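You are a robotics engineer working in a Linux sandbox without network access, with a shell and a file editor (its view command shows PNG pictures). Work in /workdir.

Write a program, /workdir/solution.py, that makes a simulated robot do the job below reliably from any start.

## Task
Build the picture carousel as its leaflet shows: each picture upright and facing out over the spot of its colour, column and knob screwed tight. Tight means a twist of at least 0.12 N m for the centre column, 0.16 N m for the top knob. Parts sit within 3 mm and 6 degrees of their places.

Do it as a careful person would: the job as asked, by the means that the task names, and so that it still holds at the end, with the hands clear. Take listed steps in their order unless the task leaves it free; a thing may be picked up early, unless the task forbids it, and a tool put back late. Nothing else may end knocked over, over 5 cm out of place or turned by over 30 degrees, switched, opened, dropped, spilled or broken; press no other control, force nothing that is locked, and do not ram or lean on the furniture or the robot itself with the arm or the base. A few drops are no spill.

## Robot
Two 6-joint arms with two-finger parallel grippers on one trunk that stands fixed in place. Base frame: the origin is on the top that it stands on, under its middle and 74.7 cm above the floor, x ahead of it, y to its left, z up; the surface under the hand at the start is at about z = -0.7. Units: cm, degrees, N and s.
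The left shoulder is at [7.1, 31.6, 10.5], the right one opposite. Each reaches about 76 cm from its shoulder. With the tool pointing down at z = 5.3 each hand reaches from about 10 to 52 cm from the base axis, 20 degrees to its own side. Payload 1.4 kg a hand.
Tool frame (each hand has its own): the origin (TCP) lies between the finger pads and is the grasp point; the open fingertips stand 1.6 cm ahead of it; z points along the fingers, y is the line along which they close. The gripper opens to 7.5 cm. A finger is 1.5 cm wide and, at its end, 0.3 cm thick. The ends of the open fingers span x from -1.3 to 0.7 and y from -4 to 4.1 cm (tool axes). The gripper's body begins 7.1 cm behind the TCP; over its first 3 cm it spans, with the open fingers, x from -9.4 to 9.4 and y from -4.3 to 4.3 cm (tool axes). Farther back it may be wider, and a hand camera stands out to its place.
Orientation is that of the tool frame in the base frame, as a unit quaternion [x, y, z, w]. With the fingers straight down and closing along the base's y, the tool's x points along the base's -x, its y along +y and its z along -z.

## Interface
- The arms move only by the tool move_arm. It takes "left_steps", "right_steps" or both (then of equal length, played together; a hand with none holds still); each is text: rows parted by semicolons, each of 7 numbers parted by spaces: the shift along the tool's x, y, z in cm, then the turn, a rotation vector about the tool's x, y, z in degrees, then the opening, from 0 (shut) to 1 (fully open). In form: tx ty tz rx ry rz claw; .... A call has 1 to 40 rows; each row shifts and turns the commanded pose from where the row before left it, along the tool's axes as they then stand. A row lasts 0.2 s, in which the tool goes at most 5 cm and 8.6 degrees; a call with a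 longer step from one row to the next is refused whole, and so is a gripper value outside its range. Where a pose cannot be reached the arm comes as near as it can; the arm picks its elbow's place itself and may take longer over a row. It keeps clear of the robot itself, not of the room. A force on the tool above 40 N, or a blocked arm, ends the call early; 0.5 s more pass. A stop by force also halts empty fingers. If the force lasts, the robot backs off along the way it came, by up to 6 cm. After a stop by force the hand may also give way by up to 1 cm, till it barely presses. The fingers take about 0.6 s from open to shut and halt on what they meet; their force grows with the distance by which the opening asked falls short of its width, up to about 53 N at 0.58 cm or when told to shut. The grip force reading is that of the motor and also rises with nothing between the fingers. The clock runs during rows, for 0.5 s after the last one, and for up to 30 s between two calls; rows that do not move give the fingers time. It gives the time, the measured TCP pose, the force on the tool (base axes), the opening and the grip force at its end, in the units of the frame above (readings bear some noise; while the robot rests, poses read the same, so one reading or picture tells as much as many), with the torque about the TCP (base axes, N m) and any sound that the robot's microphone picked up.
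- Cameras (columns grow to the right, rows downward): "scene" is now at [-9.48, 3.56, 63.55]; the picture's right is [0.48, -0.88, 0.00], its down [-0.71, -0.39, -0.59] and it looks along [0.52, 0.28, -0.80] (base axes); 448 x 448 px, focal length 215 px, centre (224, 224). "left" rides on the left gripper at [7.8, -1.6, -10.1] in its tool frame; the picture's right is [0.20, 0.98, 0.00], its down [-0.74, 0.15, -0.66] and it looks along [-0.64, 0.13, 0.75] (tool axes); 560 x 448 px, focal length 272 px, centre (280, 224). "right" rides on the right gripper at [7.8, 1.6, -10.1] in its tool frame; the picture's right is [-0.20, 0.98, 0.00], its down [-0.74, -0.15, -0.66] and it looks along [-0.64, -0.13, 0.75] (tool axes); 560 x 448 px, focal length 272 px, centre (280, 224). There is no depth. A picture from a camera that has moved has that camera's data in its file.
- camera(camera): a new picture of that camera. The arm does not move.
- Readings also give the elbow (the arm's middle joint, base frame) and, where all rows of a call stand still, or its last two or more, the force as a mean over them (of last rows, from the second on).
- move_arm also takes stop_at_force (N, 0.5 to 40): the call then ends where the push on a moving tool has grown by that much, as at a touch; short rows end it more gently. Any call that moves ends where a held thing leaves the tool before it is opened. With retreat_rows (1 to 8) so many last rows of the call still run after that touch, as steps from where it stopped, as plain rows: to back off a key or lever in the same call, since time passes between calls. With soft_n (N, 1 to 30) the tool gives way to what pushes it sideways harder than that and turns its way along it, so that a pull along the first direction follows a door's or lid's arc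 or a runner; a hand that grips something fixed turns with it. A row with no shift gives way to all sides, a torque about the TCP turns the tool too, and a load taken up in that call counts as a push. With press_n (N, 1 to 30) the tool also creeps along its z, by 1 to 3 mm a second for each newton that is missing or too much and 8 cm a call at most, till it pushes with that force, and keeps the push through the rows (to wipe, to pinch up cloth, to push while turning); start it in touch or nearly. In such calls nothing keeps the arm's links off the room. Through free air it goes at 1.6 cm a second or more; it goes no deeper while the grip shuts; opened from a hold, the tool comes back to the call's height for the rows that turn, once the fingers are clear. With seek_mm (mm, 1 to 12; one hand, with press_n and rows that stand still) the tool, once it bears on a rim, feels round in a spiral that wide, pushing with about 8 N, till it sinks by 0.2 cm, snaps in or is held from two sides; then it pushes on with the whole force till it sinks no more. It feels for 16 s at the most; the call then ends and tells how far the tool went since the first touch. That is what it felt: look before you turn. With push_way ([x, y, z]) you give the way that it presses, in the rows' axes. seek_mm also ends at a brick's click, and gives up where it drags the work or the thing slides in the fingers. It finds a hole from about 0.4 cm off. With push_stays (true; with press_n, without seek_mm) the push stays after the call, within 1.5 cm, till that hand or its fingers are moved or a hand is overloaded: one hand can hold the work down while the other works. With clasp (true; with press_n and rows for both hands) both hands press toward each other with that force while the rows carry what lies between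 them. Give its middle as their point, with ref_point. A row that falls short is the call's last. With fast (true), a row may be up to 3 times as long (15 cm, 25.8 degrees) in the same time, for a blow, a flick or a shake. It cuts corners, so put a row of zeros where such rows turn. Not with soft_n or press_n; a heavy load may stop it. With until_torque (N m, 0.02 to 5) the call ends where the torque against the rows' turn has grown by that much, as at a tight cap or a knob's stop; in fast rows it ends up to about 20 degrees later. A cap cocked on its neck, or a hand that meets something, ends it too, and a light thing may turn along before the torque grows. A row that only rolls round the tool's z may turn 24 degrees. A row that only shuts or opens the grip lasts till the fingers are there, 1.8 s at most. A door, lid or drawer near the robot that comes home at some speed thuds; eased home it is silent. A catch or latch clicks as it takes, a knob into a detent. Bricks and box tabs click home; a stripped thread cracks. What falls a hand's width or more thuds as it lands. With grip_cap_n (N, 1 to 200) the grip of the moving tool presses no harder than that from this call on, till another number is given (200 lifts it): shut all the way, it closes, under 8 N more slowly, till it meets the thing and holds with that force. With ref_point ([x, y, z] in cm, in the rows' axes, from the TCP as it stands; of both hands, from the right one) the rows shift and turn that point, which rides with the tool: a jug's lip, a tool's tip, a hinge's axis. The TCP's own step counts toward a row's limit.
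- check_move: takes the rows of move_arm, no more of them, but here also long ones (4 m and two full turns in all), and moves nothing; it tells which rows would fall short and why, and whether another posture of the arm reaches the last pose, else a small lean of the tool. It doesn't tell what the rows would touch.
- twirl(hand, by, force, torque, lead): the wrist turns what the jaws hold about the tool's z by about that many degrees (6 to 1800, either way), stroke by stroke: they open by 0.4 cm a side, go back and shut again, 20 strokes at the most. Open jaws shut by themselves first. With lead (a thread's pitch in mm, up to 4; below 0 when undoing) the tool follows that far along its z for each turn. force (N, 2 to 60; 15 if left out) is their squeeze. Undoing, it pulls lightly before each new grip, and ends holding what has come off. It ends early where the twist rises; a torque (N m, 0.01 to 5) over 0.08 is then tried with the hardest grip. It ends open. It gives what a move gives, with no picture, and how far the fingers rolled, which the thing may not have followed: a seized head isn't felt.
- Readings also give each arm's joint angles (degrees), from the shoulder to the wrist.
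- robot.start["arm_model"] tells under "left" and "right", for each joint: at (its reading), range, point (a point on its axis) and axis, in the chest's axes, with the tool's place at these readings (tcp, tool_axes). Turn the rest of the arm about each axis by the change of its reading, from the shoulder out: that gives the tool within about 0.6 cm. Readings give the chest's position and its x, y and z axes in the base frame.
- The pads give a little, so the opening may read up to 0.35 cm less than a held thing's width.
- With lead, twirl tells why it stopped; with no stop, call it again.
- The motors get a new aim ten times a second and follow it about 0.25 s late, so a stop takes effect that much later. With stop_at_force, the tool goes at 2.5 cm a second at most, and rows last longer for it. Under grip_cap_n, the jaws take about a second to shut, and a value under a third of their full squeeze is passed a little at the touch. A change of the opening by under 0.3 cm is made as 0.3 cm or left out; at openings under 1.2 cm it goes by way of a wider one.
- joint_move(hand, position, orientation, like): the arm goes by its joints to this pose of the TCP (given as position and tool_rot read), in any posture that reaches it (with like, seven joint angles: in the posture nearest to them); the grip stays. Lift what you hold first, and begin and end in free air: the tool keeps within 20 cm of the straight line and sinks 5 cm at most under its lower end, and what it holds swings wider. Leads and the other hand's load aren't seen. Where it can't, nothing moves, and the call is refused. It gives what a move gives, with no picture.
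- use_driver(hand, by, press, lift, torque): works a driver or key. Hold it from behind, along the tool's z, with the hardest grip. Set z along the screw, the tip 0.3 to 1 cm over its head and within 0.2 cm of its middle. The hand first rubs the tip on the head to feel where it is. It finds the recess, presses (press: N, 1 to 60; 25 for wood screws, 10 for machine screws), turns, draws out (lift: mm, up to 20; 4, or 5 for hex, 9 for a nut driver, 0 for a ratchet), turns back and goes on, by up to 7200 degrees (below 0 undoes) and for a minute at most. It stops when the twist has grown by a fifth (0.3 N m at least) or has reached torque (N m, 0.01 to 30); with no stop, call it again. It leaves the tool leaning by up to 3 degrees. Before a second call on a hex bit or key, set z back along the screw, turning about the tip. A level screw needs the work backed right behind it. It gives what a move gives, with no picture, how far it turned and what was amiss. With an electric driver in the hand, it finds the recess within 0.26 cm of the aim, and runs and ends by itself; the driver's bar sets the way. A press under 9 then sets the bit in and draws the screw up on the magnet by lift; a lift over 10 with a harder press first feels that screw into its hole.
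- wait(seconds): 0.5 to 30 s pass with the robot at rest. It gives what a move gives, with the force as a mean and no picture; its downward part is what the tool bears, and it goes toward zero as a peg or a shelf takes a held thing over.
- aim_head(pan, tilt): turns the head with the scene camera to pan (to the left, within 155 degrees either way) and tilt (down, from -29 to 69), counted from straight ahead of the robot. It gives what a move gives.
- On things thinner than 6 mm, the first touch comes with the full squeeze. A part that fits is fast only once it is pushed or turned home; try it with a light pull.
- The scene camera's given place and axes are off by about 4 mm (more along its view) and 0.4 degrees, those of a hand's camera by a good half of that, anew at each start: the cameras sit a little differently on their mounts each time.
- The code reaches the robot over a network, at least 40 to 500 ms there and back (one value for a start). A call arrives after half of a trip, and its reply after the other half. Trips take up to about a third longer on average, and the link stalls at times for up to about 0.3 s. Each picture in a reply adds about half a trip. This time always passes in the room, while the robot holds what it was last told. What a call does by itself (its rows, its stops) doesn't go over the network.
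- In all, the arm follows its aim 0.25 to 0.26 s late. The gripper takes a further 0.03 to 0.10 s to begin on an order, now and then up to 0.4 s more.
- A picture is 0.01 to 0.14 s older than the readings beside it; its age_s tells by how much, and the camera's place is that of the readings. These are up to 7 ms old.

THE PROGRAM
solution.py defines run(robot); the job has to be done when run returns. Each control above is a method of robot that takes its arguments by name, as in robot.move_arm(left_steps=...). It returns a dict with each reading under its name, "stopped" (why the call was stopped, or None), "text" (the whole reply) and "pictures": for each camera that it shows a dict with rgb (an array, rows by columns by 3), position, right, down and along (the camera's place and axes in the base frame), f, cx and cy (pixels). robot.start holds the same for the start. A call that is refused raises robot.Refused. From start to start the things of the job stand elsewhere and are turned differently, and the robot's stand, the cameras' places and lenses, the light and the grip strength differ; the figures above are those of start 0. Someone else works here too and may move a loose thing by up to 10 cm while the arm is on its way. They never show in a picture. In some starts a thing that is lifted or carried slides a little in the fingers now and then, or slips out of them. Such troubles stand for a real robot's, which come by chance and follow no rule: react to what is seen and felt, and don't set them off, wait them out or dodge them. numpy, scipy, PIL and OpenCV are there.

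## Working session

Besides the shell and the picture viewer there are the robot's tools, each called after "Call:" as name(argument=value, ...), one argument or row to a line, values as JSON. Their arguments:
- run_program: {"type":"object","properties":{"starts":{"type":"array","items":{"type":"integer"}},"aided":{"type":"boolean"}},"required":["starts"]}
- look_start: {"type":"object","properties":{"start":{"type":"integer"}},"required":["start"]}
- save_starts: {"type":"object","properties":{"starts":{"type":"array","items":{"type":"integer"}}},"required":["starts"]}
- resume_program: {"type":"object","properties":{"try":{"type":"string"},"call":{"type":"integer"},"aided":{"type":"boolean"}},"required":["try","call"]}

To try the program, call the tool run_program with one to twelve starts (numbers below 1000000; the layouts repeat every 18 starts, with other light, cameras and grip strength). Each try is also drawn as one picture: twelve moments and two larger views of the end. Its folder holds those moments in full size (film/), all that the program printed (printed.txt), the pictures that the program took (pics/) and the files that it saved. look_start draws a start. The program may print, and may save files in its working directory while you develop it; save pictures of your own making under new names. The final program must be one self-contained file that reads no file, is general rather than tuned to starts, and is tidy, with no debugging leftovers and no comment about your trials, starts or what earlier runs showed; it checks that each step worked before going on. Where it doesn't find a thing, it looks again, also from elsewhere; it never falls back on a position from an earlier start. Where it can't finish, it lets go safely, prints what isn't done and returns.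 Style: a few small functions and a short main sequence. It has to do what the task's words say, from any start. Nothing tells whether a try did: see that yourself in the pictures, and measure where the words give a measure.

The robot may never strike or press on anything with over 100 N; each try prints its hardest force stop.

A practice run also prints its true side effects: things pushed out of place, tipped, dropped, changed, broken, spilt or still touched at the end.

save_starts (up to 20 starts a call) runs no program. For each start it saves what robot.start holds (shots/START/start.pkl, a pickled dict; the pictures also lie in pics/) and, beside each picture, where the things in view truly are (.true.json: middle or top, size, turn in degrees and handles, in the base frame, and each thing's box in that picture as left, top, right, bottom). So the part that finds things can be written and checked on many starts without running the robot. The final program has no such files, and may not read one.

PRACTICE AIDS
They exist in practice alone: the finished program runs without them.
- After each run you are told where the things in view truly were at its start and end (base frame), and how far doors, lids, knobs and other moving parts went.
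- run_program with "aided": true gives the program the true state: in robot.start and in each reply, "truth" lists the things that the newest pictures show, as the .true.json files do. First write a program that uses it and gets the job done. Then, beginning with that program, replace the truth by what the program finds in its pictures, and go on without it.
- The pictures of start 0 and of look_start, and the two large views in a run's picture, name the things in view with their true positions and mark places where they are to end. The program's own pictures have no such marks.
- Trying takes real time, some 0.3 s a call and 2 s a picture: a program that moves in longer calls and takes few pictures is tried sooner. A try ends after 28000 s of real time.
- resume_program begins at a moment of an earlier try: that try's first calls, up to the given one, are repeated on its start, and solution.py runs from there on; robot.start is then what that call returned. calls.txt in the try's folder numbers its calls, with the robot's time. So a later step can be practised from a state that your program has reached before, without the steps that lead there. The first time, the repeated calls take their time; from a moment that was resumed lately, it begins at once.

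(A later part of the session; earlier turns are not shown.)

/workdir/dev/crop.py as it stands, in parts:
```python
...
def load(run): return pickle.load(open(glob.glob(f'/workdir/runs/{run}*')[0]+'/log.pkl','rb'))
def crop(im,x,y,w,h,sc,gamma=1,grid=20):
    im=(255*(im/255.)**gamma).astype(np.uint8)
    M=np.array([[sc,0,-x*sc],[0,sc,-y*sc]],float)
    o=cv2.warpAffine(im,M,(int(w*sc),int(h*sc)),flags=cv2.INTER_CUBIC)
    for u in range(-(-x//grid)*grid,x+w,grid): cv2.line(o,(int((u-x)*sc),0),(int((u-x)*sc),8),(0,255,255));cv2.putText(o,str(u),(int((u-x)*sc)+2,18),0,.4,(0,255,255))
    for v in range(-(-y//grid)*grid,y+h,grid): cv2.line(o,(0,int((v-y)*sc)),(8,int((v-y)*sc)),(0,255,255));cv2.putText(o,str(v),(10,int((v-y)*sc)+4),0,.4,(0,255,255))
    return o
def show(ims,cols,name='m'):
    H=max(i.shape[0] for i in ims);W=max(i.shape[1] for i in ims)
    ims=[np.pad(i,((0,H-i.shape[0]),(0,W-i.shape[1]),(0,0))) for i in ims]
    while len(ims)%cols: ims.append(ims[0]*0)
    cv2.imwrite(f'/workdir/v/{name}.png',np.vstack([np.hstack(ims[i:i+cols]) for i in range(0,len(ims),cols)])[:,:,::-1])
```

```bash
cd /workdir; cat dev/g1.py dev/vis0.py dev/crop.py dev/mont.py; cat dev/cal2.py; cat tab.py 2>/dev/null || cat dev/tab.py
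```

```text
from crop import *
from base0 import *
from scipy.optimize import least_squares
l,s=load('004')
def cam(p):
    T=shift(p['position']);T[:3,:3]=np.array([p['right'],p['down'],p['along']]).T;return T
def proj(p,C,X):
    Y=(X-C[:3,3])@C[:3,:3];return Y[:,:2]/Y[:,2:]*p['f']+[p['cx']-.5,p['cy']-.5]
def ex(v): 
    T=shift(v[:3]);T[:3,:3]=Ro.from_rotvec(v[3:],degrees=True).as_matrix();return T
def hexa(c,yaw,z,R=8.314): return np.array([[c[0]+R*np.cos(a),c[1]+R*np.sin(a),z] for a in np.radians(yaw+60*np.arange(6))])
def rect(p,C,T,S=9,n=900):
    g=(np.arange(n)-n/2)*2*S/n;X,Y=np.meshgrid(g,-g);P=np.c_[X.ravel(),Y.ravel(),0*X.ravel()]@T[:3,:3].T+T[:3,3]
    uv=proj(p,C,P).astype(np.float32).reshape(n,n,2);o=cv2.remap((255*(p['rgb']/255.)**.7).astype(np.uint8),uv,None,cv2.INTER_CUBIC)
    for k in range(-int(S),int(S)+1):
        u=int(n/2+k*n/2/S)
        for j in range(-int(S),int(S)+1): cv2.circle(o,(u,int(n/2+j*n/2/S)),1,(0,255,255),-1)
    return o
if __name__=='__main__':
  out=[]
  for i,c,yaw,z,uv in [(14,(25.5,34),-18,.7,[(160.5,90),(214.5,208),(317.5,233.5),(416,170),(430.3,20.5)]),(1,(23.9,55.6),-70,-.1,[(194.5,62),(354.5,40),(414.5,165),(168,187),(245.5,258.5)])]:
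    p=s[i];C=cam(p);X=hexa(c,yaw,z);u=proj(p,C,X);print(u)
    uv=np.array(uv);j=[np.argmin(np.linalg.norm(u-x,axis=1)) for x in uv];print(j)
    r=least_squares(lambda v:(proj(p,C@ex(v),X[j])-uv).ravel(),np.zeros(6));print(r.x,r.fun)
    T=pose(p['r'],'left');print('tool err',twist(T,C@ex(r.x)@inv(C)@T),'mount',inv(T)@C)
    out.append(rect(p,C@ex(r.x),shift(*c,z)@rot('z',yaw)))
  show(out,2)
from g1 import *
def ngon(n,r,phase=0,c=(0,0)):
    a=np.radians(phase+np.arange(n)*360/n);return np.c_[np.cos(a),np.sin(a)]*r+c
def app(T,X): return X@T[:3,:3].T+T[:3,3]
def outline(poly,z,n):
    P=[];D=[]
    for a,b in zip(poly,np.roll(poly,-1,0)):
        for t in (np.arange(n)+(.5 if n==1 else 1))/(n+(n>1)): P.append([*(a+(b-a)*t),z]);D.append([*(b-a)/np.linalg.norm(b-a),0])
    return np.c_[P,D]
G0=dict(R=8.314,rs=6.62,tri=1.0,rp=6.6,sp=.5,hub=1.4,hh=1.8,st=.3,sh=3.1)
def tt(g=G0):
    o=[outline(ngon(6,g['R']),0,14)]
    for k in range(6):
        o+=[outline(ngon(3,g['tri'],180+60*k,ngon(6,g['rs'])[k]),0,2),outline(ngon(10,g['sp']/np.cos(np.pi/10),0,ngon(6,g['rp'],30)[k]),0,1)]
    o+=[outline(ngon(24,g['hub']),g['hh'],1),outline(ngon(8,g['st']),g['sh'],1)]
    return np.vstack(o)
def grads(rgb):
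    im=cv2.GaussianBlur(rgb.astype(np.float32),(0,0),.6)
    return cv2.Scharr(im,-1,1,0)/32,cv2.Scharr(im,-1,0,1)/32
def samp(im,uv): return cv2.remap(im,uv.astype(np.float32),None,cv2.INTER_LINEAR)
def normals(p,C,T,S):
    X=app(T,S[:,:3]);u=proj(p,C,X);t=proj(p,C,X+.01*S[:,3:]@T[:3,:3].T)-u;t/=np.linalg.norm(t,axis=1)[:,None]
    return u,np.c_[-t[:,1],t[:,0]]
def mask(p):
    m=np.ones((448,560),np.uint8);P=np.array([(203,163),(210,190),(175,360),(275,365),(290,335),(330,335),(342,205),(362,190),(470,310),(520,400),(520,448),(10,448),(20,300),(165,195)])
    if p['cam']=='right':P[:,0]=559-P[:,0]
    cv2.fillPoly(m,[P],0);return m
def search(g,u,n,k,sig):
    t=np.arange(-k-1,k+1.1,.5);uv=u[:,None]+n[:,None]*t[None,:,None]
    gx,gy=samp(g[0],uv),samp(g[1],uv)
    a=np.linalg.norm(gx*n[:,None,:1]+gy*n[:,None,1:],axis=2);b=np.linalg.norm(gy*n[:,None,:1]-gx*n[:,None,1:],axis=2)
    c=a[:,2:-2];pk=(c>=a[:,1:-3])&(c>a[:,3:-1])&(c>1.5*b[:,2:-2])
    sc=pk*c/(c+6)*np.exp(-.5*(t[2:-2]/sig)**2);j=sc.argmax(1)+2;i=np.arange(len(u))
    l,m,r=a[i,j-2],a[i,j],a[i,j+2]
    return t[j]+np.clip(.5*(l-r)/np.minimum(l-2*m+r,-1e-3),-.6,.6),(sc.max(1)>0)*m*m/(m*m+16)
def coarse(p,C,T,S,g):
    m=mask(p);u,n=normals(p,C,T,S);maps=[]
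    for a in np.arange(8)*np.pi/8:
        x=np.linalg.norm(g[0]*np.cos(a)+g[1]*np.sin(a),axis=2);y=np.linalg.norm(g[1]*np.cos(a)-g[0]*np.sin(a),axis=2)
        x=np.maximum(x-1.5*y,0);maps.append(cv2.GaussianBlur(cv2.dilate((x/(x+5)*m).astype(np.float32),np.ones((5,5))),(0,0),1.5))
    maps=np.array(maps);best=(0,None);d=np.arange(-3,3.01,.25);O=np.array([(x,y,0) for x in d for y in d])
    for yaw in range(-14,15,2):
      for dz in (-.8,0,.8):
        T1=T@rot('z',yaw)@shift(0,0,dz);u,n=normals(p,C,T1,S);b=np.round(np.arctan2(n[:,1],n[:,0])/np.pi*8).astype(int)%8
        uv=proj(p,C,(app(T1,S[:,:3])[None]+O[:,None]).reshape(-1,3)).reshape(len(O),-1,2).round().astype(int)
        sc=maps[b[None],uv[...,1].clip(0,447),uv[...,0].clip(0,559)].mean(1)
        if sc.max()>best[0]:best=(sc.max(),shift(O[sc.argmax()])@T1)
    return best
def fitcam(p,C,T,S,g,ks=(6,4,3,2,2)):
    m=mask(p)
    for k in ks:
        u,n=normals(p,C,T,S);d,w=search(g,u,n,k,k*.7);w=w*(samp(m,u[None])[0]>0);tg=u+n*d[:,None]
        f=lambda v:((proj(p,C@ex(v),app(T,S[:,:3]))-tg)*n).sum(1)*w
        r=least_squares(f,np.zeros(6),loss='cauchy',f_scale=k/5);C=C@ex(r.x)
    return C,tg,n,w,r.fun
def draw(p,C,T,S,sc=1.5):
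    im=crop(p['rgb'],0,0,560,448,sc,.7,1000)
    for u in proj(p,C,app(T,S[:,:3])): cv2.circle(im,tuple((u*sc*16).round().astype(int).tolist()),16,(0,255,255),-1,cv2.LINE_AA,4)
    return im
if __name__=='__main__':
  res={}
  for run in ['008_start14','008_start32','008_start10']:
    l,s=load(run);t=[t for p in s for t in p['truth'] if t['name']=='turntable'][0]
    T=shift(*t['centre'][:2],t['foot_top_z'][0]+1.4)@rot('z',t['yaw']);S=tt();ims=[];res[run]=[]
    for i,p in enumerate(s):
        if p['tag']!='cal':continue
        g=grads(p['rgb']);C=cam(p);sc,T1=coarse(p,C,T,S[:-32],g);C=T@inv(T1)@C
        C,tg,n,w,e=fitcam(p,C,T,S[:-32],g);Tt=pose(p['r'],p['cam'])
        if i%4==0:print(run,i,p['cam'],round(sc,2),((w>.3)&(abs(e)<.7)).sum(),np.median(abs(e[w>.3])).round(2),twist(Tt,C@inv(cam(p))@Tt),joints(p['r'],p['cam']))
        res[run].append((i,C,T,((w>.3)&(abs(e)<.7)).sum()))
        if i%10==0:ims.append(draw(p,C,T,S,1.1))
  pickle.dump(res,open('cal.pkl','wb'));show(ims,3)
import sys,pickle,cv2,numpy as np,glob
def load(run): return pickle.load(open(glob.glob(f'/workdir/runs/{run}*')[0]+'/log.pkl','rb'))
def crop(im,x,y,w,h,sc,gamma=1,grid=20):
    im=(255*(im/255.)**gamma).astype(np.uint8)
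    M=np.array([[sc,0,-x*sc],[0,sc,-y*sc]],float)
    o=cv2.warpAffine(im,M,(int(w*sc),int(h*sc)),flags=cv2.INTER_CUBIC)
    for u in range(-(-x//grid)*grid,x+w,grid): cv2.line(o,(int((u-x)*sc),0),(int((u-x)*sc),8),(0,255,255));cv2.putText(o,str(u),(int((u-x)*sc)+2,18),0,.4,(0,255,255))
    for v in range(-(-y//grid)*grid,y+h,grid): cv2.line(o,(0,int((v-y)*sc)),(8,int((v-y)*sc)),(0,255,255));cv2.putText(o,str(v),(10,int((v-y)*sc)+4),0,.4,(0,255,255))
    return o
def show(ims,cols,name='m'):
    H=max(i.shape[0] for i in ims);W=max(i.shape[1] for i in ims)
    ims=[np.pad(i,((0,H-i.shape[0]),(0,W-i.shape[1]),(0,0))) for i in ims]
    while len(ims)%cols: ims.append(ims[0]*0)
    cv2.imwrite(f'/workdir/v/{name}.png',np.vstack([np.hstack(ims[i:i+cols]) for i in range(0,len(ims),cols)])[:,:,::-1])
import sys,pickle,cv2,numpy as np,glob
run=glob.glob(f'/workdir/runs/{sys.argv[1]}*')[0]
log,shots=pickle.load(open(run+'/log.pkl','rb'))
idx=eval(sys.argv[2]);cols=int(sys.argv[3]);sc=float(sys.argv[4]);flip=len(sys.argv)>5
ims=[]
for i in idx:
    im=shots[i]['rgb']
    if flip and shots[i]['cam']!='scene': im=im[::-1,::-1]
    im=np.pad(im,((0,0),(0,560-im.shape[1]),(0,0)))
    im=cv2.resize(im,None,fx=sc,fy=sc,interpolation=cv2.INTER_CUBIC if sc>=1 else cv2.INTER_AREA)
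    cv2.putText(im,f"{i} {shots[i]['tag']}",(5,18),0,.6,(255,255,0),2);ims.append(im)
while len(ims)%cols: ims.append(ims[0]*0)
cv2.imwrite('/workdir/v/m.png',np.vstack([np.hstack(ims[i:i+cols]) for i in range(0,len(ims),cols)])[:,:,::-1])
from cal1 import *
def lg(T): return np.r_[T[:3,3],Ro.from_matrix(T[:3,:3]).as_rotvec(degrees=True)]
if not os.path.exists('cal2.pkl'):
    out={}
    for run in res:
        for h in SIDE:
            D,S=data(run,h)
            for d in D:
                f=lambda v:((proj(d['p'],d['C']@ex(v),app(d['T'],S[:,:3]))-d['tg'])*d['n']).sum(1)*d['w']
                J=np.array([(f(e*1e-3)-f(e*0))/1e-3 for e in np.eye(6)]).T
                cov=inv(J.T@J)*.6**2+np.diag([.02]*3+[.04]*3)**2;d['W']=np.linalg.cholesky(inv(cov)).T;del d['p']
            out[run,h]=D
    pickle.dump(out,open('cal2.pkl','wb'))
A=pickle.load(open('cal2.pkl','rb'))
N=dict(off=[3]*6,sag=[1e-6,.3,.3,1,1,1],mount=[.3,.3,.3,.3,.3,.3],back=[.3]*6,gb=[.3]*6,gain=[.02]*6,sin=[1]*6,cos=[1]*6,obj=[.03,.03,.1,.01,.01,.3])
for j in range(7):N['t%d'%j]=[1]*3;N['r%d'%j]=[2]*3
def fit(D,h,use,v=0):
    idx={};n=0;sig=[]
    for k in use: idx[k]=slice(n,n+len(N[k]));n+=len(N[k]);sig+=N[k]
    sig=np.array(sig);s=SIDE[h]
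    def f(x):
        g=lambda k:x[idx[k]] if k in idx else np.zeros(len(N[k]));E=[ex(np.r_[g('t%d'%j),g('r%d'%j)]) for j in range(7)];o=[];M=MOUNT[h]@ex(g('mount'));O=D[0]['T']@ex(g('obj'))@inv(D[0]['T'])
        for d in D:
            q=d['q']+g('off')+g('sag')*d['tau']+g('back')*d['dir']+g('gb')*np.tanh(d['tau']/.05)+g('gain')*(d['q']-[50,10,90,60,90,0])+g('sin')*np.sin(np.radians(d['q']))+g('cos')*np.cos(np.radians(d['q']));T=np.eye(4)
            for j,(pre,ax,sg,a) in enumerate([((6,30*s,10.5),'z',-s,q[0]),((2,0,0),'y',1,q[1]),((0,0,26.4),'y',1,q[2]-90),((24.5,0,6),'y',1,q[3]),((7.4,0,0),'z',s,q[4]-90),((0,0,0),'x',-s,q[5])]):
                T=T@shift(*pre)@E[j]@rot(ax,sg*a)
            o.append(d['W']@lg(inv(O@d['C'])@T@shift(16.63,0,-4.4)@rot('y',90)@E[6]@M))
        return np.r_[np.concatenate(o),x/sig]
    r=least_squares(f,np.zeros(n),x_scale=sig,method='lm',max_nfev=4*n)
    if v:
        for k in use:print('      ',k,np.round(r.x[idx[k]],2).tolist())
    return (r.fun**2).sum()/len(D)/6
b=['off','mount','obj','sag','back']
for (run,h),D in A.items():
    print(run,h,round(fit(D,h,b),2),{'+'.join(k):round(float(fit(D,h,b+k)),2) for k in [['gb'],['gain'],['sin','cos'],['t0'],['r0'],['t2','t3','t4'],['r2'],['r4'],['r5'],['t6','r6']]})
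    print(fit(D,h,b+['t0','r0','gb'],1))
import json,glob,pickle,os
import numpy as np, cv2
ims=[]
for s in range(18):
    if not os.path.exists(f'shots/{s}/start.pkl'): continue
    d=pickle.load(open(f'shots/{s}/start.pkl','rb'))
    T={}
    for c in ['scene','left','right']:
        for t in json.load(open(f'shots/{s}/pics/000_{c}.true.json'))['things']:
            T[(t['name'],tuple(t.get('centre',t.get('top'))))]=t
    print('START',s,d['left_position'],d['right_position'],d['head pan, tilt'],d['pictures']['scene']['position'])
    print('  '+'; '.join(f"{k[0].replace('small ','').replace(' picture','').replace('grooved ','').replace('carousel ','')} {k[1]} {t['yaw']:.0f}" for k,t in sorted(T.items())))
    ims.append(d['pictures']['scene']['rgb'])
for i in range(0,len(ims),4):
    g=[cv2.resize(x[60:360,40:440],None,fx=2.4,fy=2.4,interpolation=cv2.INTER_CUBIC) for x in ims[i:i+4]]
    cv2.imwrite(f'v/s{i//4}.png',np.vstack([np.hstack(g[:2]),np.hstack(g[2:])])[:,:,::-1])
```

View /workdir/start0/pics/000_scene.png

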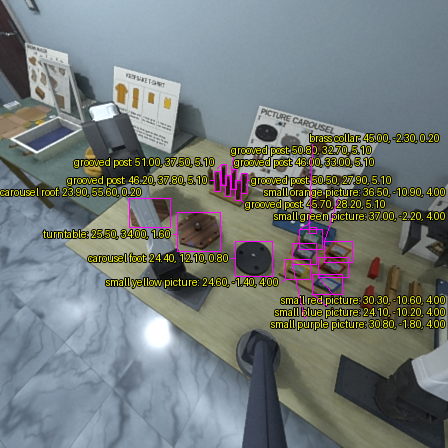

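```bash
cd /workdir; python3 tab.py; cat dev/cal1.py | head -30; cd dev; python3 mont.py 009 "[0,1,3,22,23,24]" 3 1.1 f
```

```text
START 0 [23.03, 61.23, 10.45] [39.83, -29.36, 12.06] [28.6, 53.5] [-9.48  3.56 63.55]
  brass collar (45.0, -2.3, 0.2) 91; foot (24.4, 12.1, 0.8) 128; roof (23.9, 55.6, 0.2) -70; post (45.7, 28.2, 5.1) -63; post (46.0, 33.0, 5.1) -63; post (46.2, 37.8, 5.1) -63; post (50.5, 27.9, 5.1) -63; post (50.8, 32.7, 5.1) -63; post (51.0, 37.5, 5.1) -63; blue (24.1, -10.2, 4.0) -93; green (37.0, -2.2, 4.0) -93; orange (36.5, -10.9, 4.0) -93; purple (30.8, -1.8, 4.0) -93; red (30.3, -10.6, 4.0) -93; yellow (24.6, -1.4, 4.0) -93; turntable (25.5, 34.0, 1.6) -18
START 1 [22.6, 50.47, 11.28] [39.85, -29.39, 12.13] [18.0, 54.2] [-9.    2.28 63.46]
  foot (35.1, 10.1, 1.1) -65; post (46.8, 21.7, 5.4) -66; post (47.3, 26.5, 5.4) -66; post (47.9, 31.2, 5.4) -66; post (51.6, 21.2, 5.4) -66; post (52.1, 25.9, 5.4) -66; post (52.6, 30.7, 5.4) -66; nylon glide (44.3, -11.5, 0.6) 85; nylon glide (44.6, -7.9, 0.6) 85; blue (23.2, -15.5, 4.4) -96; green (36.5, -8.1, 4.4) -96; orange (35.5, -16.9, 4.4) -96; purple (30.3, -7.4, 4.4) -96; red (29.3, -16.2, 4.4) -96; yellow (24.2, -6.7, 4.4) -96; turntable (30.6, 32.6, 1.9) -10
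START 2 [39.72, 29.27, 11.61] [39.7, -29.27, 12.37] [21.3, 53.9] [-9.11  2.69 63.5 ]
  brass collar (39.0, -7.1, 0.7) 88; foot (23.8, 17.2, 1.3) -122; roof (27.8, 59.2, 0.7) -3; post (38.2, 31.3, 5.6) -63; post (38.5, 36.0, 5.6) -63; post (38.7, 40.8, 5.6) -63; post (43.0, 31.0, 5.6) -63; post (43.3, 35.8, 5.6) -63; post (43.5, 40.6, 5.6) -63; blue (16.6, -7.1, 4.5) -93; green (29.5, 0.9, 4.5) -93; orange (29.0, -7.9, 4.5) -93; purple (23.3, 1.3, 4.5) -93; red (22.8, -7.5, 4.5) -93; yellow (17.1, 1.6, 4.5) -93; turntable (24.8, 35.8, 2.1) -89
START 3 [20.76, 51.55, 11.38] [39.81, -29.33, 12.06] [22.5, 56.5] [-9.42  2.73 63.17]
  foot (18.8, 9.0, 1.3) -30; roof (28.3, 53.7, 0.7) 168; post (43.0, 26.2, 5.6) -61; post (43.2, 31.0, 5.6) -61; post (43.3, 35.8, 5.6) -61; post (47.8, 26.1, 5.6) -61; post (48.0, 30.9, 5.6) -61; post (48.1, 35.7, 5.6) -61; nylon glide (43.5, -7.7, 0.8) 83; blue (22.8, -12.9, 4.5) -91; green (35.4, -4.4, 4.5) -91; orange (35.2, -13.2, 4.5) -91; purple (29.2, -4.3, 4.5) -91; red (29.0, -13.1, 4.5) -91; yellow (23.0, -4.2, 4.5) -91; turntable (30.2, 31.3, 2.1) -95
START 4 [18.75, 62.96, 10.72] [39.76, -29.42, 12.07] [40.9, 51.2] [-10.22   5.02  63.85]
  brass collar (42.8, 14.3, 0.1) 93; foot (27.7, 29.6, 0.8) 92; roof (14.7, 73.6, 0.2) -101; post (43.8, 46.2, 5.1) -63; post (44.1, 51.0, 5.1) -63; post (44.3, 55.8, 5.1) -63; post (48.6, 45.9, 5.1) -63; post (48.9, 50.7, 5.1) -63; post (49.1, 55.5, 5.1) -63; blue (22.4, 7.7, 4.0) -93; green (35.2, 15.8, 4.0) -93; orange (34.8, 7.0, 4.0) -93; purple (29.1, 16.1, 4.0) -93; red (28.6, 7.4, 4.0) -93; yellow (22.9, 16.5, 4.0) -93; turntable (19.8, 51.2, 1.5) -16
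START 5 [39.74, 29.34, 14.05] [39.77, -29.36, 12.61] [13.5, 62.2] [-9.72  1.51 62.5 ]
  foot (25.9, -0.1, 1.1) 10; post (40.1, 22.2, 5.4) -59; post (40.1, 27.0, 5.4) -59; post (40.2, 17.4, 5.4) -59; post (44.9, 22.2, 5.4) -59; post (44.9, 27.0, 5.4) -59; post (45.0, 17.4, 5.4) -59; nylon glide (41.8, -9.7, 0.5) 98; nylon glide (42.3, -13.2, 0.5) 98; blue (21.5, -22.5, 4.3) -89; green (33.8, -13.5, 4.3) -89; orange (33.9, -22.3, 4.3) -89; purple (27.6, -13.6, 4.3) -89; red (27.7, -22.4, 4.3) -89; yellow (21.4, -13.7, 4.3) -89; turntable (22.0, 24.7, 1.8) 19
START 6 [39.77, 29.35, 11.31] [39.82, -29.37, 12.08] [17.6, 56.2] [-9.18  2.17 63.22]
  foot (38.7, 10.0, 0.9) -147; post (44.5, 22.2, 5.2) -65; post (44.9, 27.0, 5.2) -65; post (45.3, 31.8, 5.2) -65; post (49.3, 21.8, 5.2) -65; post (49.7, 26.6, 5.2) -65; post (50.1, 31.4, 5.2) -65; nylon glide (43.2, -15.2, 0.3) 85; nylon glide (43.5, -11.6, 0.3) 85; nylon glide (43.8, -8.0, 0.3) 85; blue (22.0, -15.7, 4.1) -95; green (35.1, -7.9, 4.1) -95; orange (34.4, -16.7, 4.1) -95; red (28.2, -16.2, 4.1) -95; yellow (22.8, -6.9, 4.1) -95; turntable (22.9, 31.0, 1.6) -166
START 7 [39.83, 29.31, 11.16] [39.77, -29.33, 12.03] [7.7, 49.8] [-8.27  1.05 64.04]
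  foot (23.2, -2.4, 1.0) 8; post (43.6, 10.4, 5.3) -67; post (44.2, 15.2, 5.3) -67; post (44.7, 20.0, 5.3) -67; post (48.4, 9.9, 5.3) -67; post (49.0, 14.6, 5.3) -67; post (49.5, 19.4, 5.3) -67; nylon glide (40.1, -17.6, 0.4) 81; nylon glide (40.7, -14.0, 0.4) 81; nylon glide (41.3, -10.5, 0.4) 81; blue (19.9, -26.7, 4.2) -97; green (33.2, -19.4, 4.2) -97; orange (32.2, -28.1, 4.2) -97; red (26.1, -27.4, 4.2) -97; yellow (20.9, -17.9, 4.2) -97; turntable (24.8, 19.0, 1.7) 146
START 8 [39.79, 29.35, 14.47] [39.81, -29.42, 12.16] [15.4, 57.0] [-9.19  1.88 63.11]
  foot (23.1, 11.8, 1.4) 70; roof (25.8, 59.2, 0.8) -65; post (40.0, 25.4, 5.7) -65; post (40.4, 30.2, 5.7) -65; post (40.8, 34.9, 5.7) -65; post (44.7, 25.0, 5.7) -65; post (45.2, 29.7, 5.7) -65; post (45.6, 34.5, 5.7) -65; nylon glide (37.7, -11.0, 0.8) 82; blue (17.4, -12.5, 4.6) -95; green (30.5, -4.7, 4.6) -95; orange (29.7, -13.5, 4.6) -95; purple (24.3, -4.2, 4.6) -95; red (23.6, -13.0, 4.6) -95; yellow (18.1, -3.7, 4.6) -95; turntable (26.2, 34.6, 2.1) -80
START 9 [39.76, 29.37, 12.37] [30.87, -29.41, 29.17] [28.5, 51.2] [-9.27  3.66 63.86]
  foot (49.2, 28.6, 1.2) 44; post (65.8, 34.2, 5.5) -99; post (68.9, 37.9, 5.5) -99; post (69.5, 31.1, 5.5) -99; post (71.9, 41.6, 5.5) -99; post (72.6, 34.9, 5.5) -99; post (75.6, 38.6, 5.5) -99; nylon glide (46.5, 8.1, 0.7) 44; nylon glide (49.1, 10.6, 0.7) 44; blue (25.8, 15.8, 4.4) -129; green (41.0, 14.8, 4.4) -129; orange (35.4, 8.0, 4.4) -129; purple (36.2, 18.7, 4.4) -129; red (30.6, 11.9, 4.4) -129; yellow (31.4, 22.6, 4.4) -129; turntable (36.5, 43.7, 2.0) 148
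START 10 [39.74, 29.29, 11.29] [39.78, -29.4, 12.14] [10.7, 56.0] [-8.94  1.33 63.24]
  foot (19.8, -3.1, 0.8) -66; post (44.6, 12.5, 5.1) -60; post (44.6, 17.3, 5.1) -60; post (44.7, 22.1, 5.1) -60; post (49.4, 12.4, 5.1) -60; post (49.4, 17.2, 5.1) -60; post (49.5, 22.0, 5.1) -60; nylon glide (44.9, -21.9, 0.3) 86; nylon glide (45.1, -18.3, 0.3) 86; nylon glide (45.4, -14.7, 0.3) 86; blue (25.0, -27.0, 4.0) -90; green (37.5, -18.3, 4.0) -90; orange (37.4, -27.1, 4.0) -90; red (31.2, -27.0, 4.0) -90; yellow (25.1, -18.2, 4.0) -90; turntable (29.0, 19.2, 1.6) 13
START 11 [18.75, 63.07, 10.67] [39.78, -29.35, 12.09] [37.4, 54.5] [-10.17   4.45  63.43]
  foot (33.2, 38.9, 1.1) 100; roof (16.9, 77.5, 0.5) -93; centre column (46.8, 70.1, 4.8) -120; post (41.9, 63.0, 5.4) -58; post (42.1, 58.2, 5.4) -58; post (42.2, 53.4, 5.4) -58; post (46.7, 63.2, 5.4) -58; post (46.9, 58.4, 5.4) -58; post (47.0, 53.6, 5.4) -58; blue (24.4, 13.1, 4.3) -88; green (36.5, 22.4, 4.3) -88; orange (36.8, 13.6, 4.3) -88; purple (30.3, 22.2, 4.3) -88; red (30.6, 13.4, 4.3) -88; yellow (24.1, 21.9, 4.3) -88; turntable (12.8, 53.4, 1.8) 122
START 13 [39.69, 29.38, 11.21] [39.87, -29.35, 12.07] [21.2, 59.4] [-9.66  2.45 62.83]
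  foot (28.6, 7.5, 0.8) 36; post (46.6, 21.6, 5.1) -64; post (46.9, 26.4, 5.1) -64; post (47.2, 31.1, 5.1) -64; post (51.4, 21.2, 5.1) -64; post (51.7, 26.0, 5.1) -64; post (52.0, 30.8, 5.1) -64; nylon glide (46.1, -15.7, 0.2) 84; nylon glide (46.5, -12.2, 0.2) 84; nylon glide (46.9, -8.6, 0.2) 84; blue (24.7, -16.6, 4.0) -94; green (37.6, -8.7, 4.0) -94; orange (37.0, -17.5, 4.0) -94; red (30.8, -17.1, 4.0) -94; yellow (25.3, -7.9, 4.0) -94; turntable (29.5, 27.1, 1.5) -96
START 14 [39.75, 29.32, 11.71] [39.62, -29.41, 12.52] [-9.9, 61.8] [-9.58 -1.12 62.55]
  foot (22.2, -20.5, 1.1) -7; post (42.0, 6.1, 5.4) -55; post (42.3, 1.4, 5.4) -55; post (42.7, -3.4, 5.4) -55; post (46.7, 6.5, 5.4) -55; post (47.1, 1.7, 5.4) -55; post (47.5, -3.0, 5.4) -55; nylon glide (46.5, -38.2, 0.6) 86; nylon glide (46.8, -34.6, 0.6) 86; nylon glide (47.1, -31.0, 0.6) 86; green (38.3, -34.7, 4.3) -85; orange (39.0, -43.5, 4.3) -85; purple (32.1, -35.2, 4.3) -85; red (32.9, -44.0, 4.3) -85; yellow (26.0, -35.7, 4.3) -85; turntable (22.1, -0.3, 1.9) -90
START 16 [39.74, 29.38, 11.23] [39.8, -29.33, 12.08] [12.9, 58.3] [-9.25  1.55 62.96]
  foot (26.0, -6.4, 1.1) 144; post (39.2, 22.5, 5.4) -54; post (39.7, 17.8, 5.4) -54; post (40.2, 13.0, 5.4) -54; post (44.0, 23.0, 5.4) -54; post (44.5, 18.3, 5.4) -54; post (45.0, 13.5, 5.4) -54; nylon glide (42.6, -14.1, 0.6) 105; nylon glide (43.5, -17.6, 0.6) 105; nylon glide (44.4, -21.1, 0.6) 105; blue (25.0, -28.4, 4.3) -84; green (36.5, -18.3, 4.3) -84; orange (37.3, -27.1, 4.3) -84; red (31.2, -27.7, 4.3) -84; yellow (24.1, -19.6, 4.3) -84; turntable (16.8, 14.5, 1.9) 32
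START 17 [39.81, 29.32, 11.25] [39.85, -29.35, 12.08] [6.0, 56.3] [-8.89  0.75 63.2 ]
  foot (33.2, -4.3, 1.1) 5; post (43.9, 11.4, 5.4) -61; post (43.9, 16.2, 5.4) -61; post (44.0, 21.0, 5.4) -61; post (48.7, 11.4, 5.4) -61; post (48.7, 16.2, 5.4) -61; post (48.8, 21.0, 5.4) -61; nylon glide (44.6, -18.6, 0.6) 91; nylon glide (44.7, -25.8, 0.6) 91; nylon glide (44.7, -22.2, 0.6) 91; blue (24.0, -27.9, 4.3) -91; green (36.5, -19.2, 4.3) -91; orange (36.3, -28.0, 4.3) -91; red (30.1, -28.0, 4.3) -91; yellow (24.1, -19.1, 4.3) -91; turntable (14.8, 14.6, 1.9) -8
from vis0 import *
res=pickle.load(open('cal.pkl','rb'))
def frames(h,q):
    s=SIDE[h];F=[];T=np.eye(4)
    for pre,ax,sg,a in [((6,30*s,10.5),'z',-s,q[0]),((2,0,0),'y',1,q[1]),((0,0,26.4),'y',1,q[2]-90),((24.5,0,6),'y',1,q[3]),((7.4,0,0),'z',s,q[4]-90),((0,0,0),'x',-s,q[5])]:
        T=T@shift(*pre)@rot(ax,sg*a);F.append((T,sg*T[:3,'xyz'.index(ax)]))
    return F
def grav(h,q):
    F=frames(h,q);M=[(1,1.4,(0,0,13)),(2,1.0,(12,0,5)),(3,.45,(5,0,2)),(4,.4,(1,0,0)),(5,.7,(6,0,-4))]
    return np.array([sum(np.cross(app(F[k][0],np.array(c))-F[j][0][:3,3],[0,0,-m*.0981])@F[j][1] for k,m,c in M if k>=j) for j in range(6)])
MOUNT={'left':ex([7.785,-1.565,-10.08,-34.40,-27.93,74.70]),'right':ex([7.875,1.667,-10.0,-29.58,-36.23,96.79])}
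def getq(p):
    h=p['cam'];return ik(h,cam(p)@inv(MOUNT[h]),joints(p['r'],h))
def fastfit(D,h,use,S,verbose=True):
    names=dict(off=(6,3),sag=(6,[1e-6,.3,.3,1,1,1]),mount=(6,[.5,.5,.5,1,1,1]),obj=(6,[.05,.05,.1,.01,.01,.3]),base=(6,[.5,.5,.5,2,2,2]),lens=(4,[.03,.03,3,3]),back=(6,.5),gb=(6,.5),gain=(6,.02))
    idx={};n=0;sig=[]
    for k in use: idx[k]=slice(n,n+names[k][0]);n+=names[k][0];sig+=list(np.ones(names[k][0])*names[k][1])
    sig=np.array(sig)
    def get(x,k): return x[idx[k]] if k in idx else np.zeros(names[k][0])
    def camx(x,d): return ex(get(x,'base'))@fk(h,d['q']+get(x,'off')+get(x,'sag')*d['tau']+get(x,'back')*d['dir']+get(x,'gb')*np.tanh(d['tau']/.05)+get(x,'gain')*(d['q']-[50,10,90,60,90,0]))@MOUNT[h]@ex(get(x,'mount'))
    def one(x,d,nu=np.zeros(6)):
        L=get(x,'lens');u=proj(d['p'],camx(x,d)@ex(nu),app(d['T']@ex(get(x,'obj')),S[:,:3]));c=np.array([279.5,223.5]);r2=((u-c)**2).sum(1)[:,None]/272**2
        u=c+(u-c)*(1+L[0]+L[1]*r2)+L[2:]
        return ((u-d['tg'])*d['n']).sum(1)*d['w']
    r=least_squares(lambda x:np.concatenate([one(x,d) for d in D]+[x/sig*.5]),np.zeros(n),x_scale=sig,method='lm')
    print('  ',use,'rms',np.sqrt(np.sum(r.fun**2)/sum((d['w']**2).sum() for d in D)).round(3))
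    if verbose:
        for k in use:print('      ',k,np.round(get(r.x,k),3).tolist())
    return r.x,one
def data(run,h):
```

View /workdir/v/m.png

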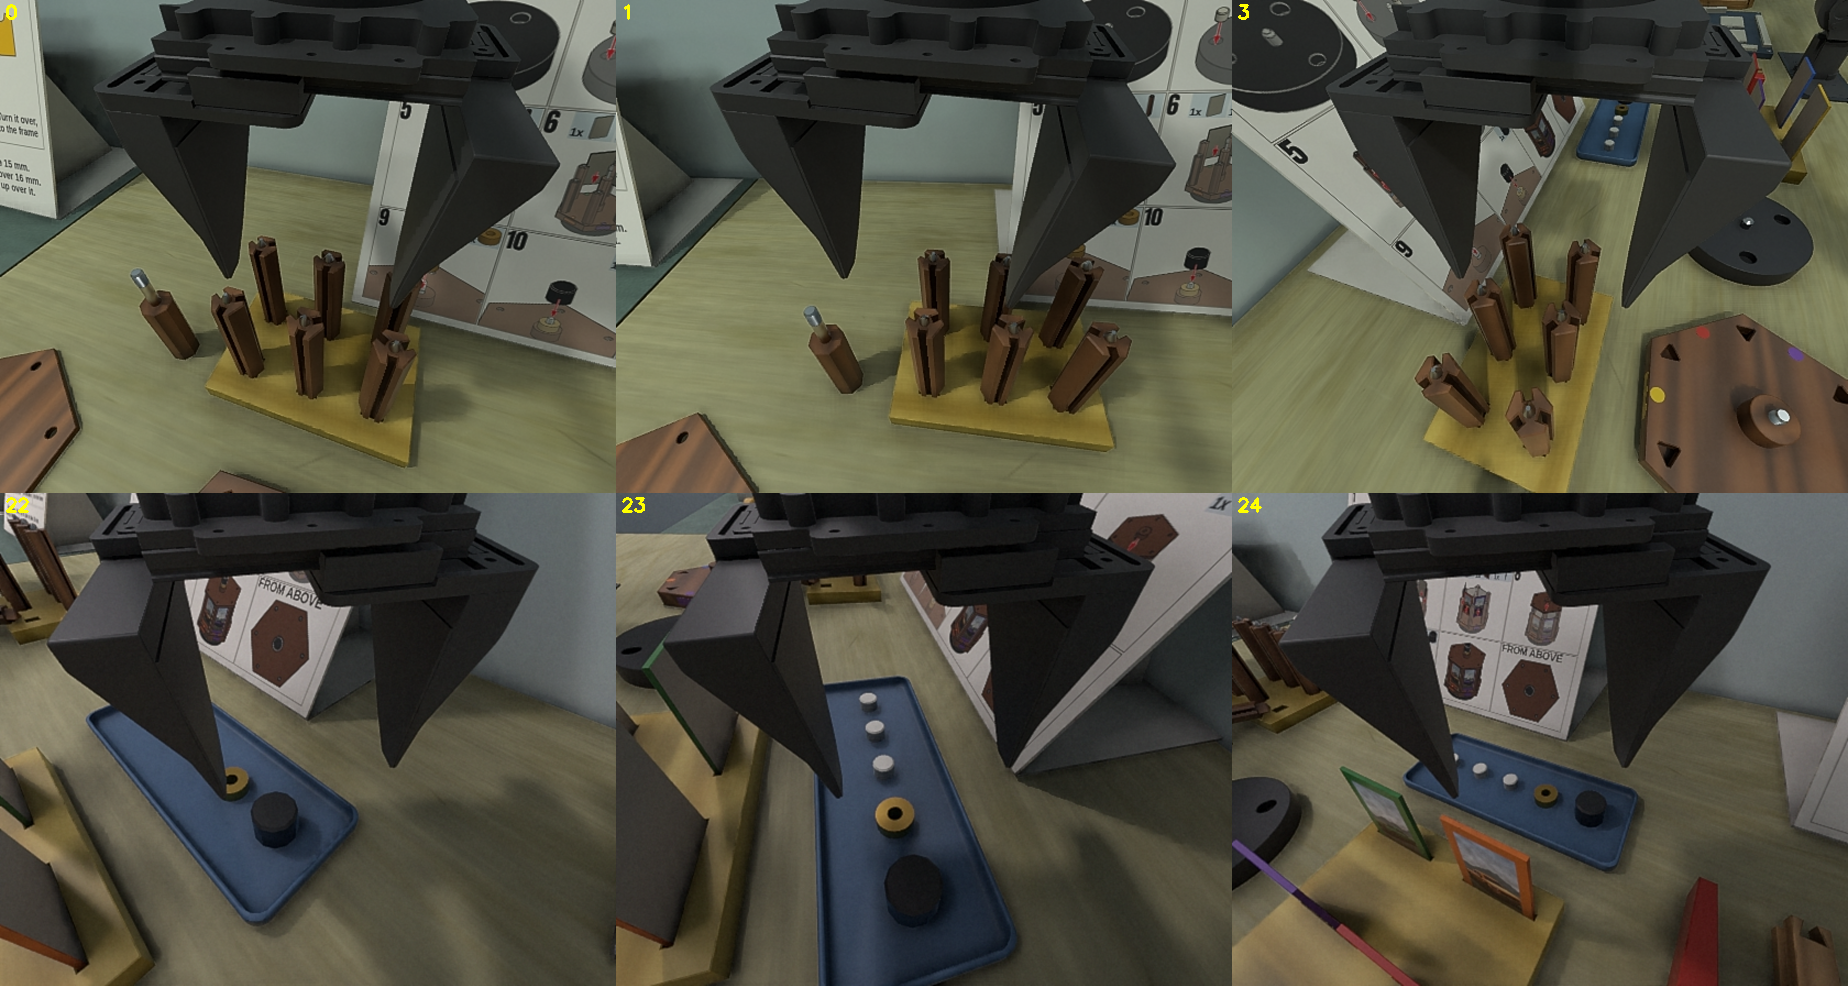

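```bash
cd /workdir/dev; cat > t.py <<'E'
from crop import *
l,s=load('009')
show([crop(s[3]['rgb'],260,20,140,120,6,.6),crop(s[1]['rgb'],170,70,140,120,6,.6),crop(s[23]['rgb'],250,40,140,120,6,.5),crop(s[23]['rgb'],260,160,140,120,6,.8)],2)
E
python3 t.py
```

```text
(no output)
```

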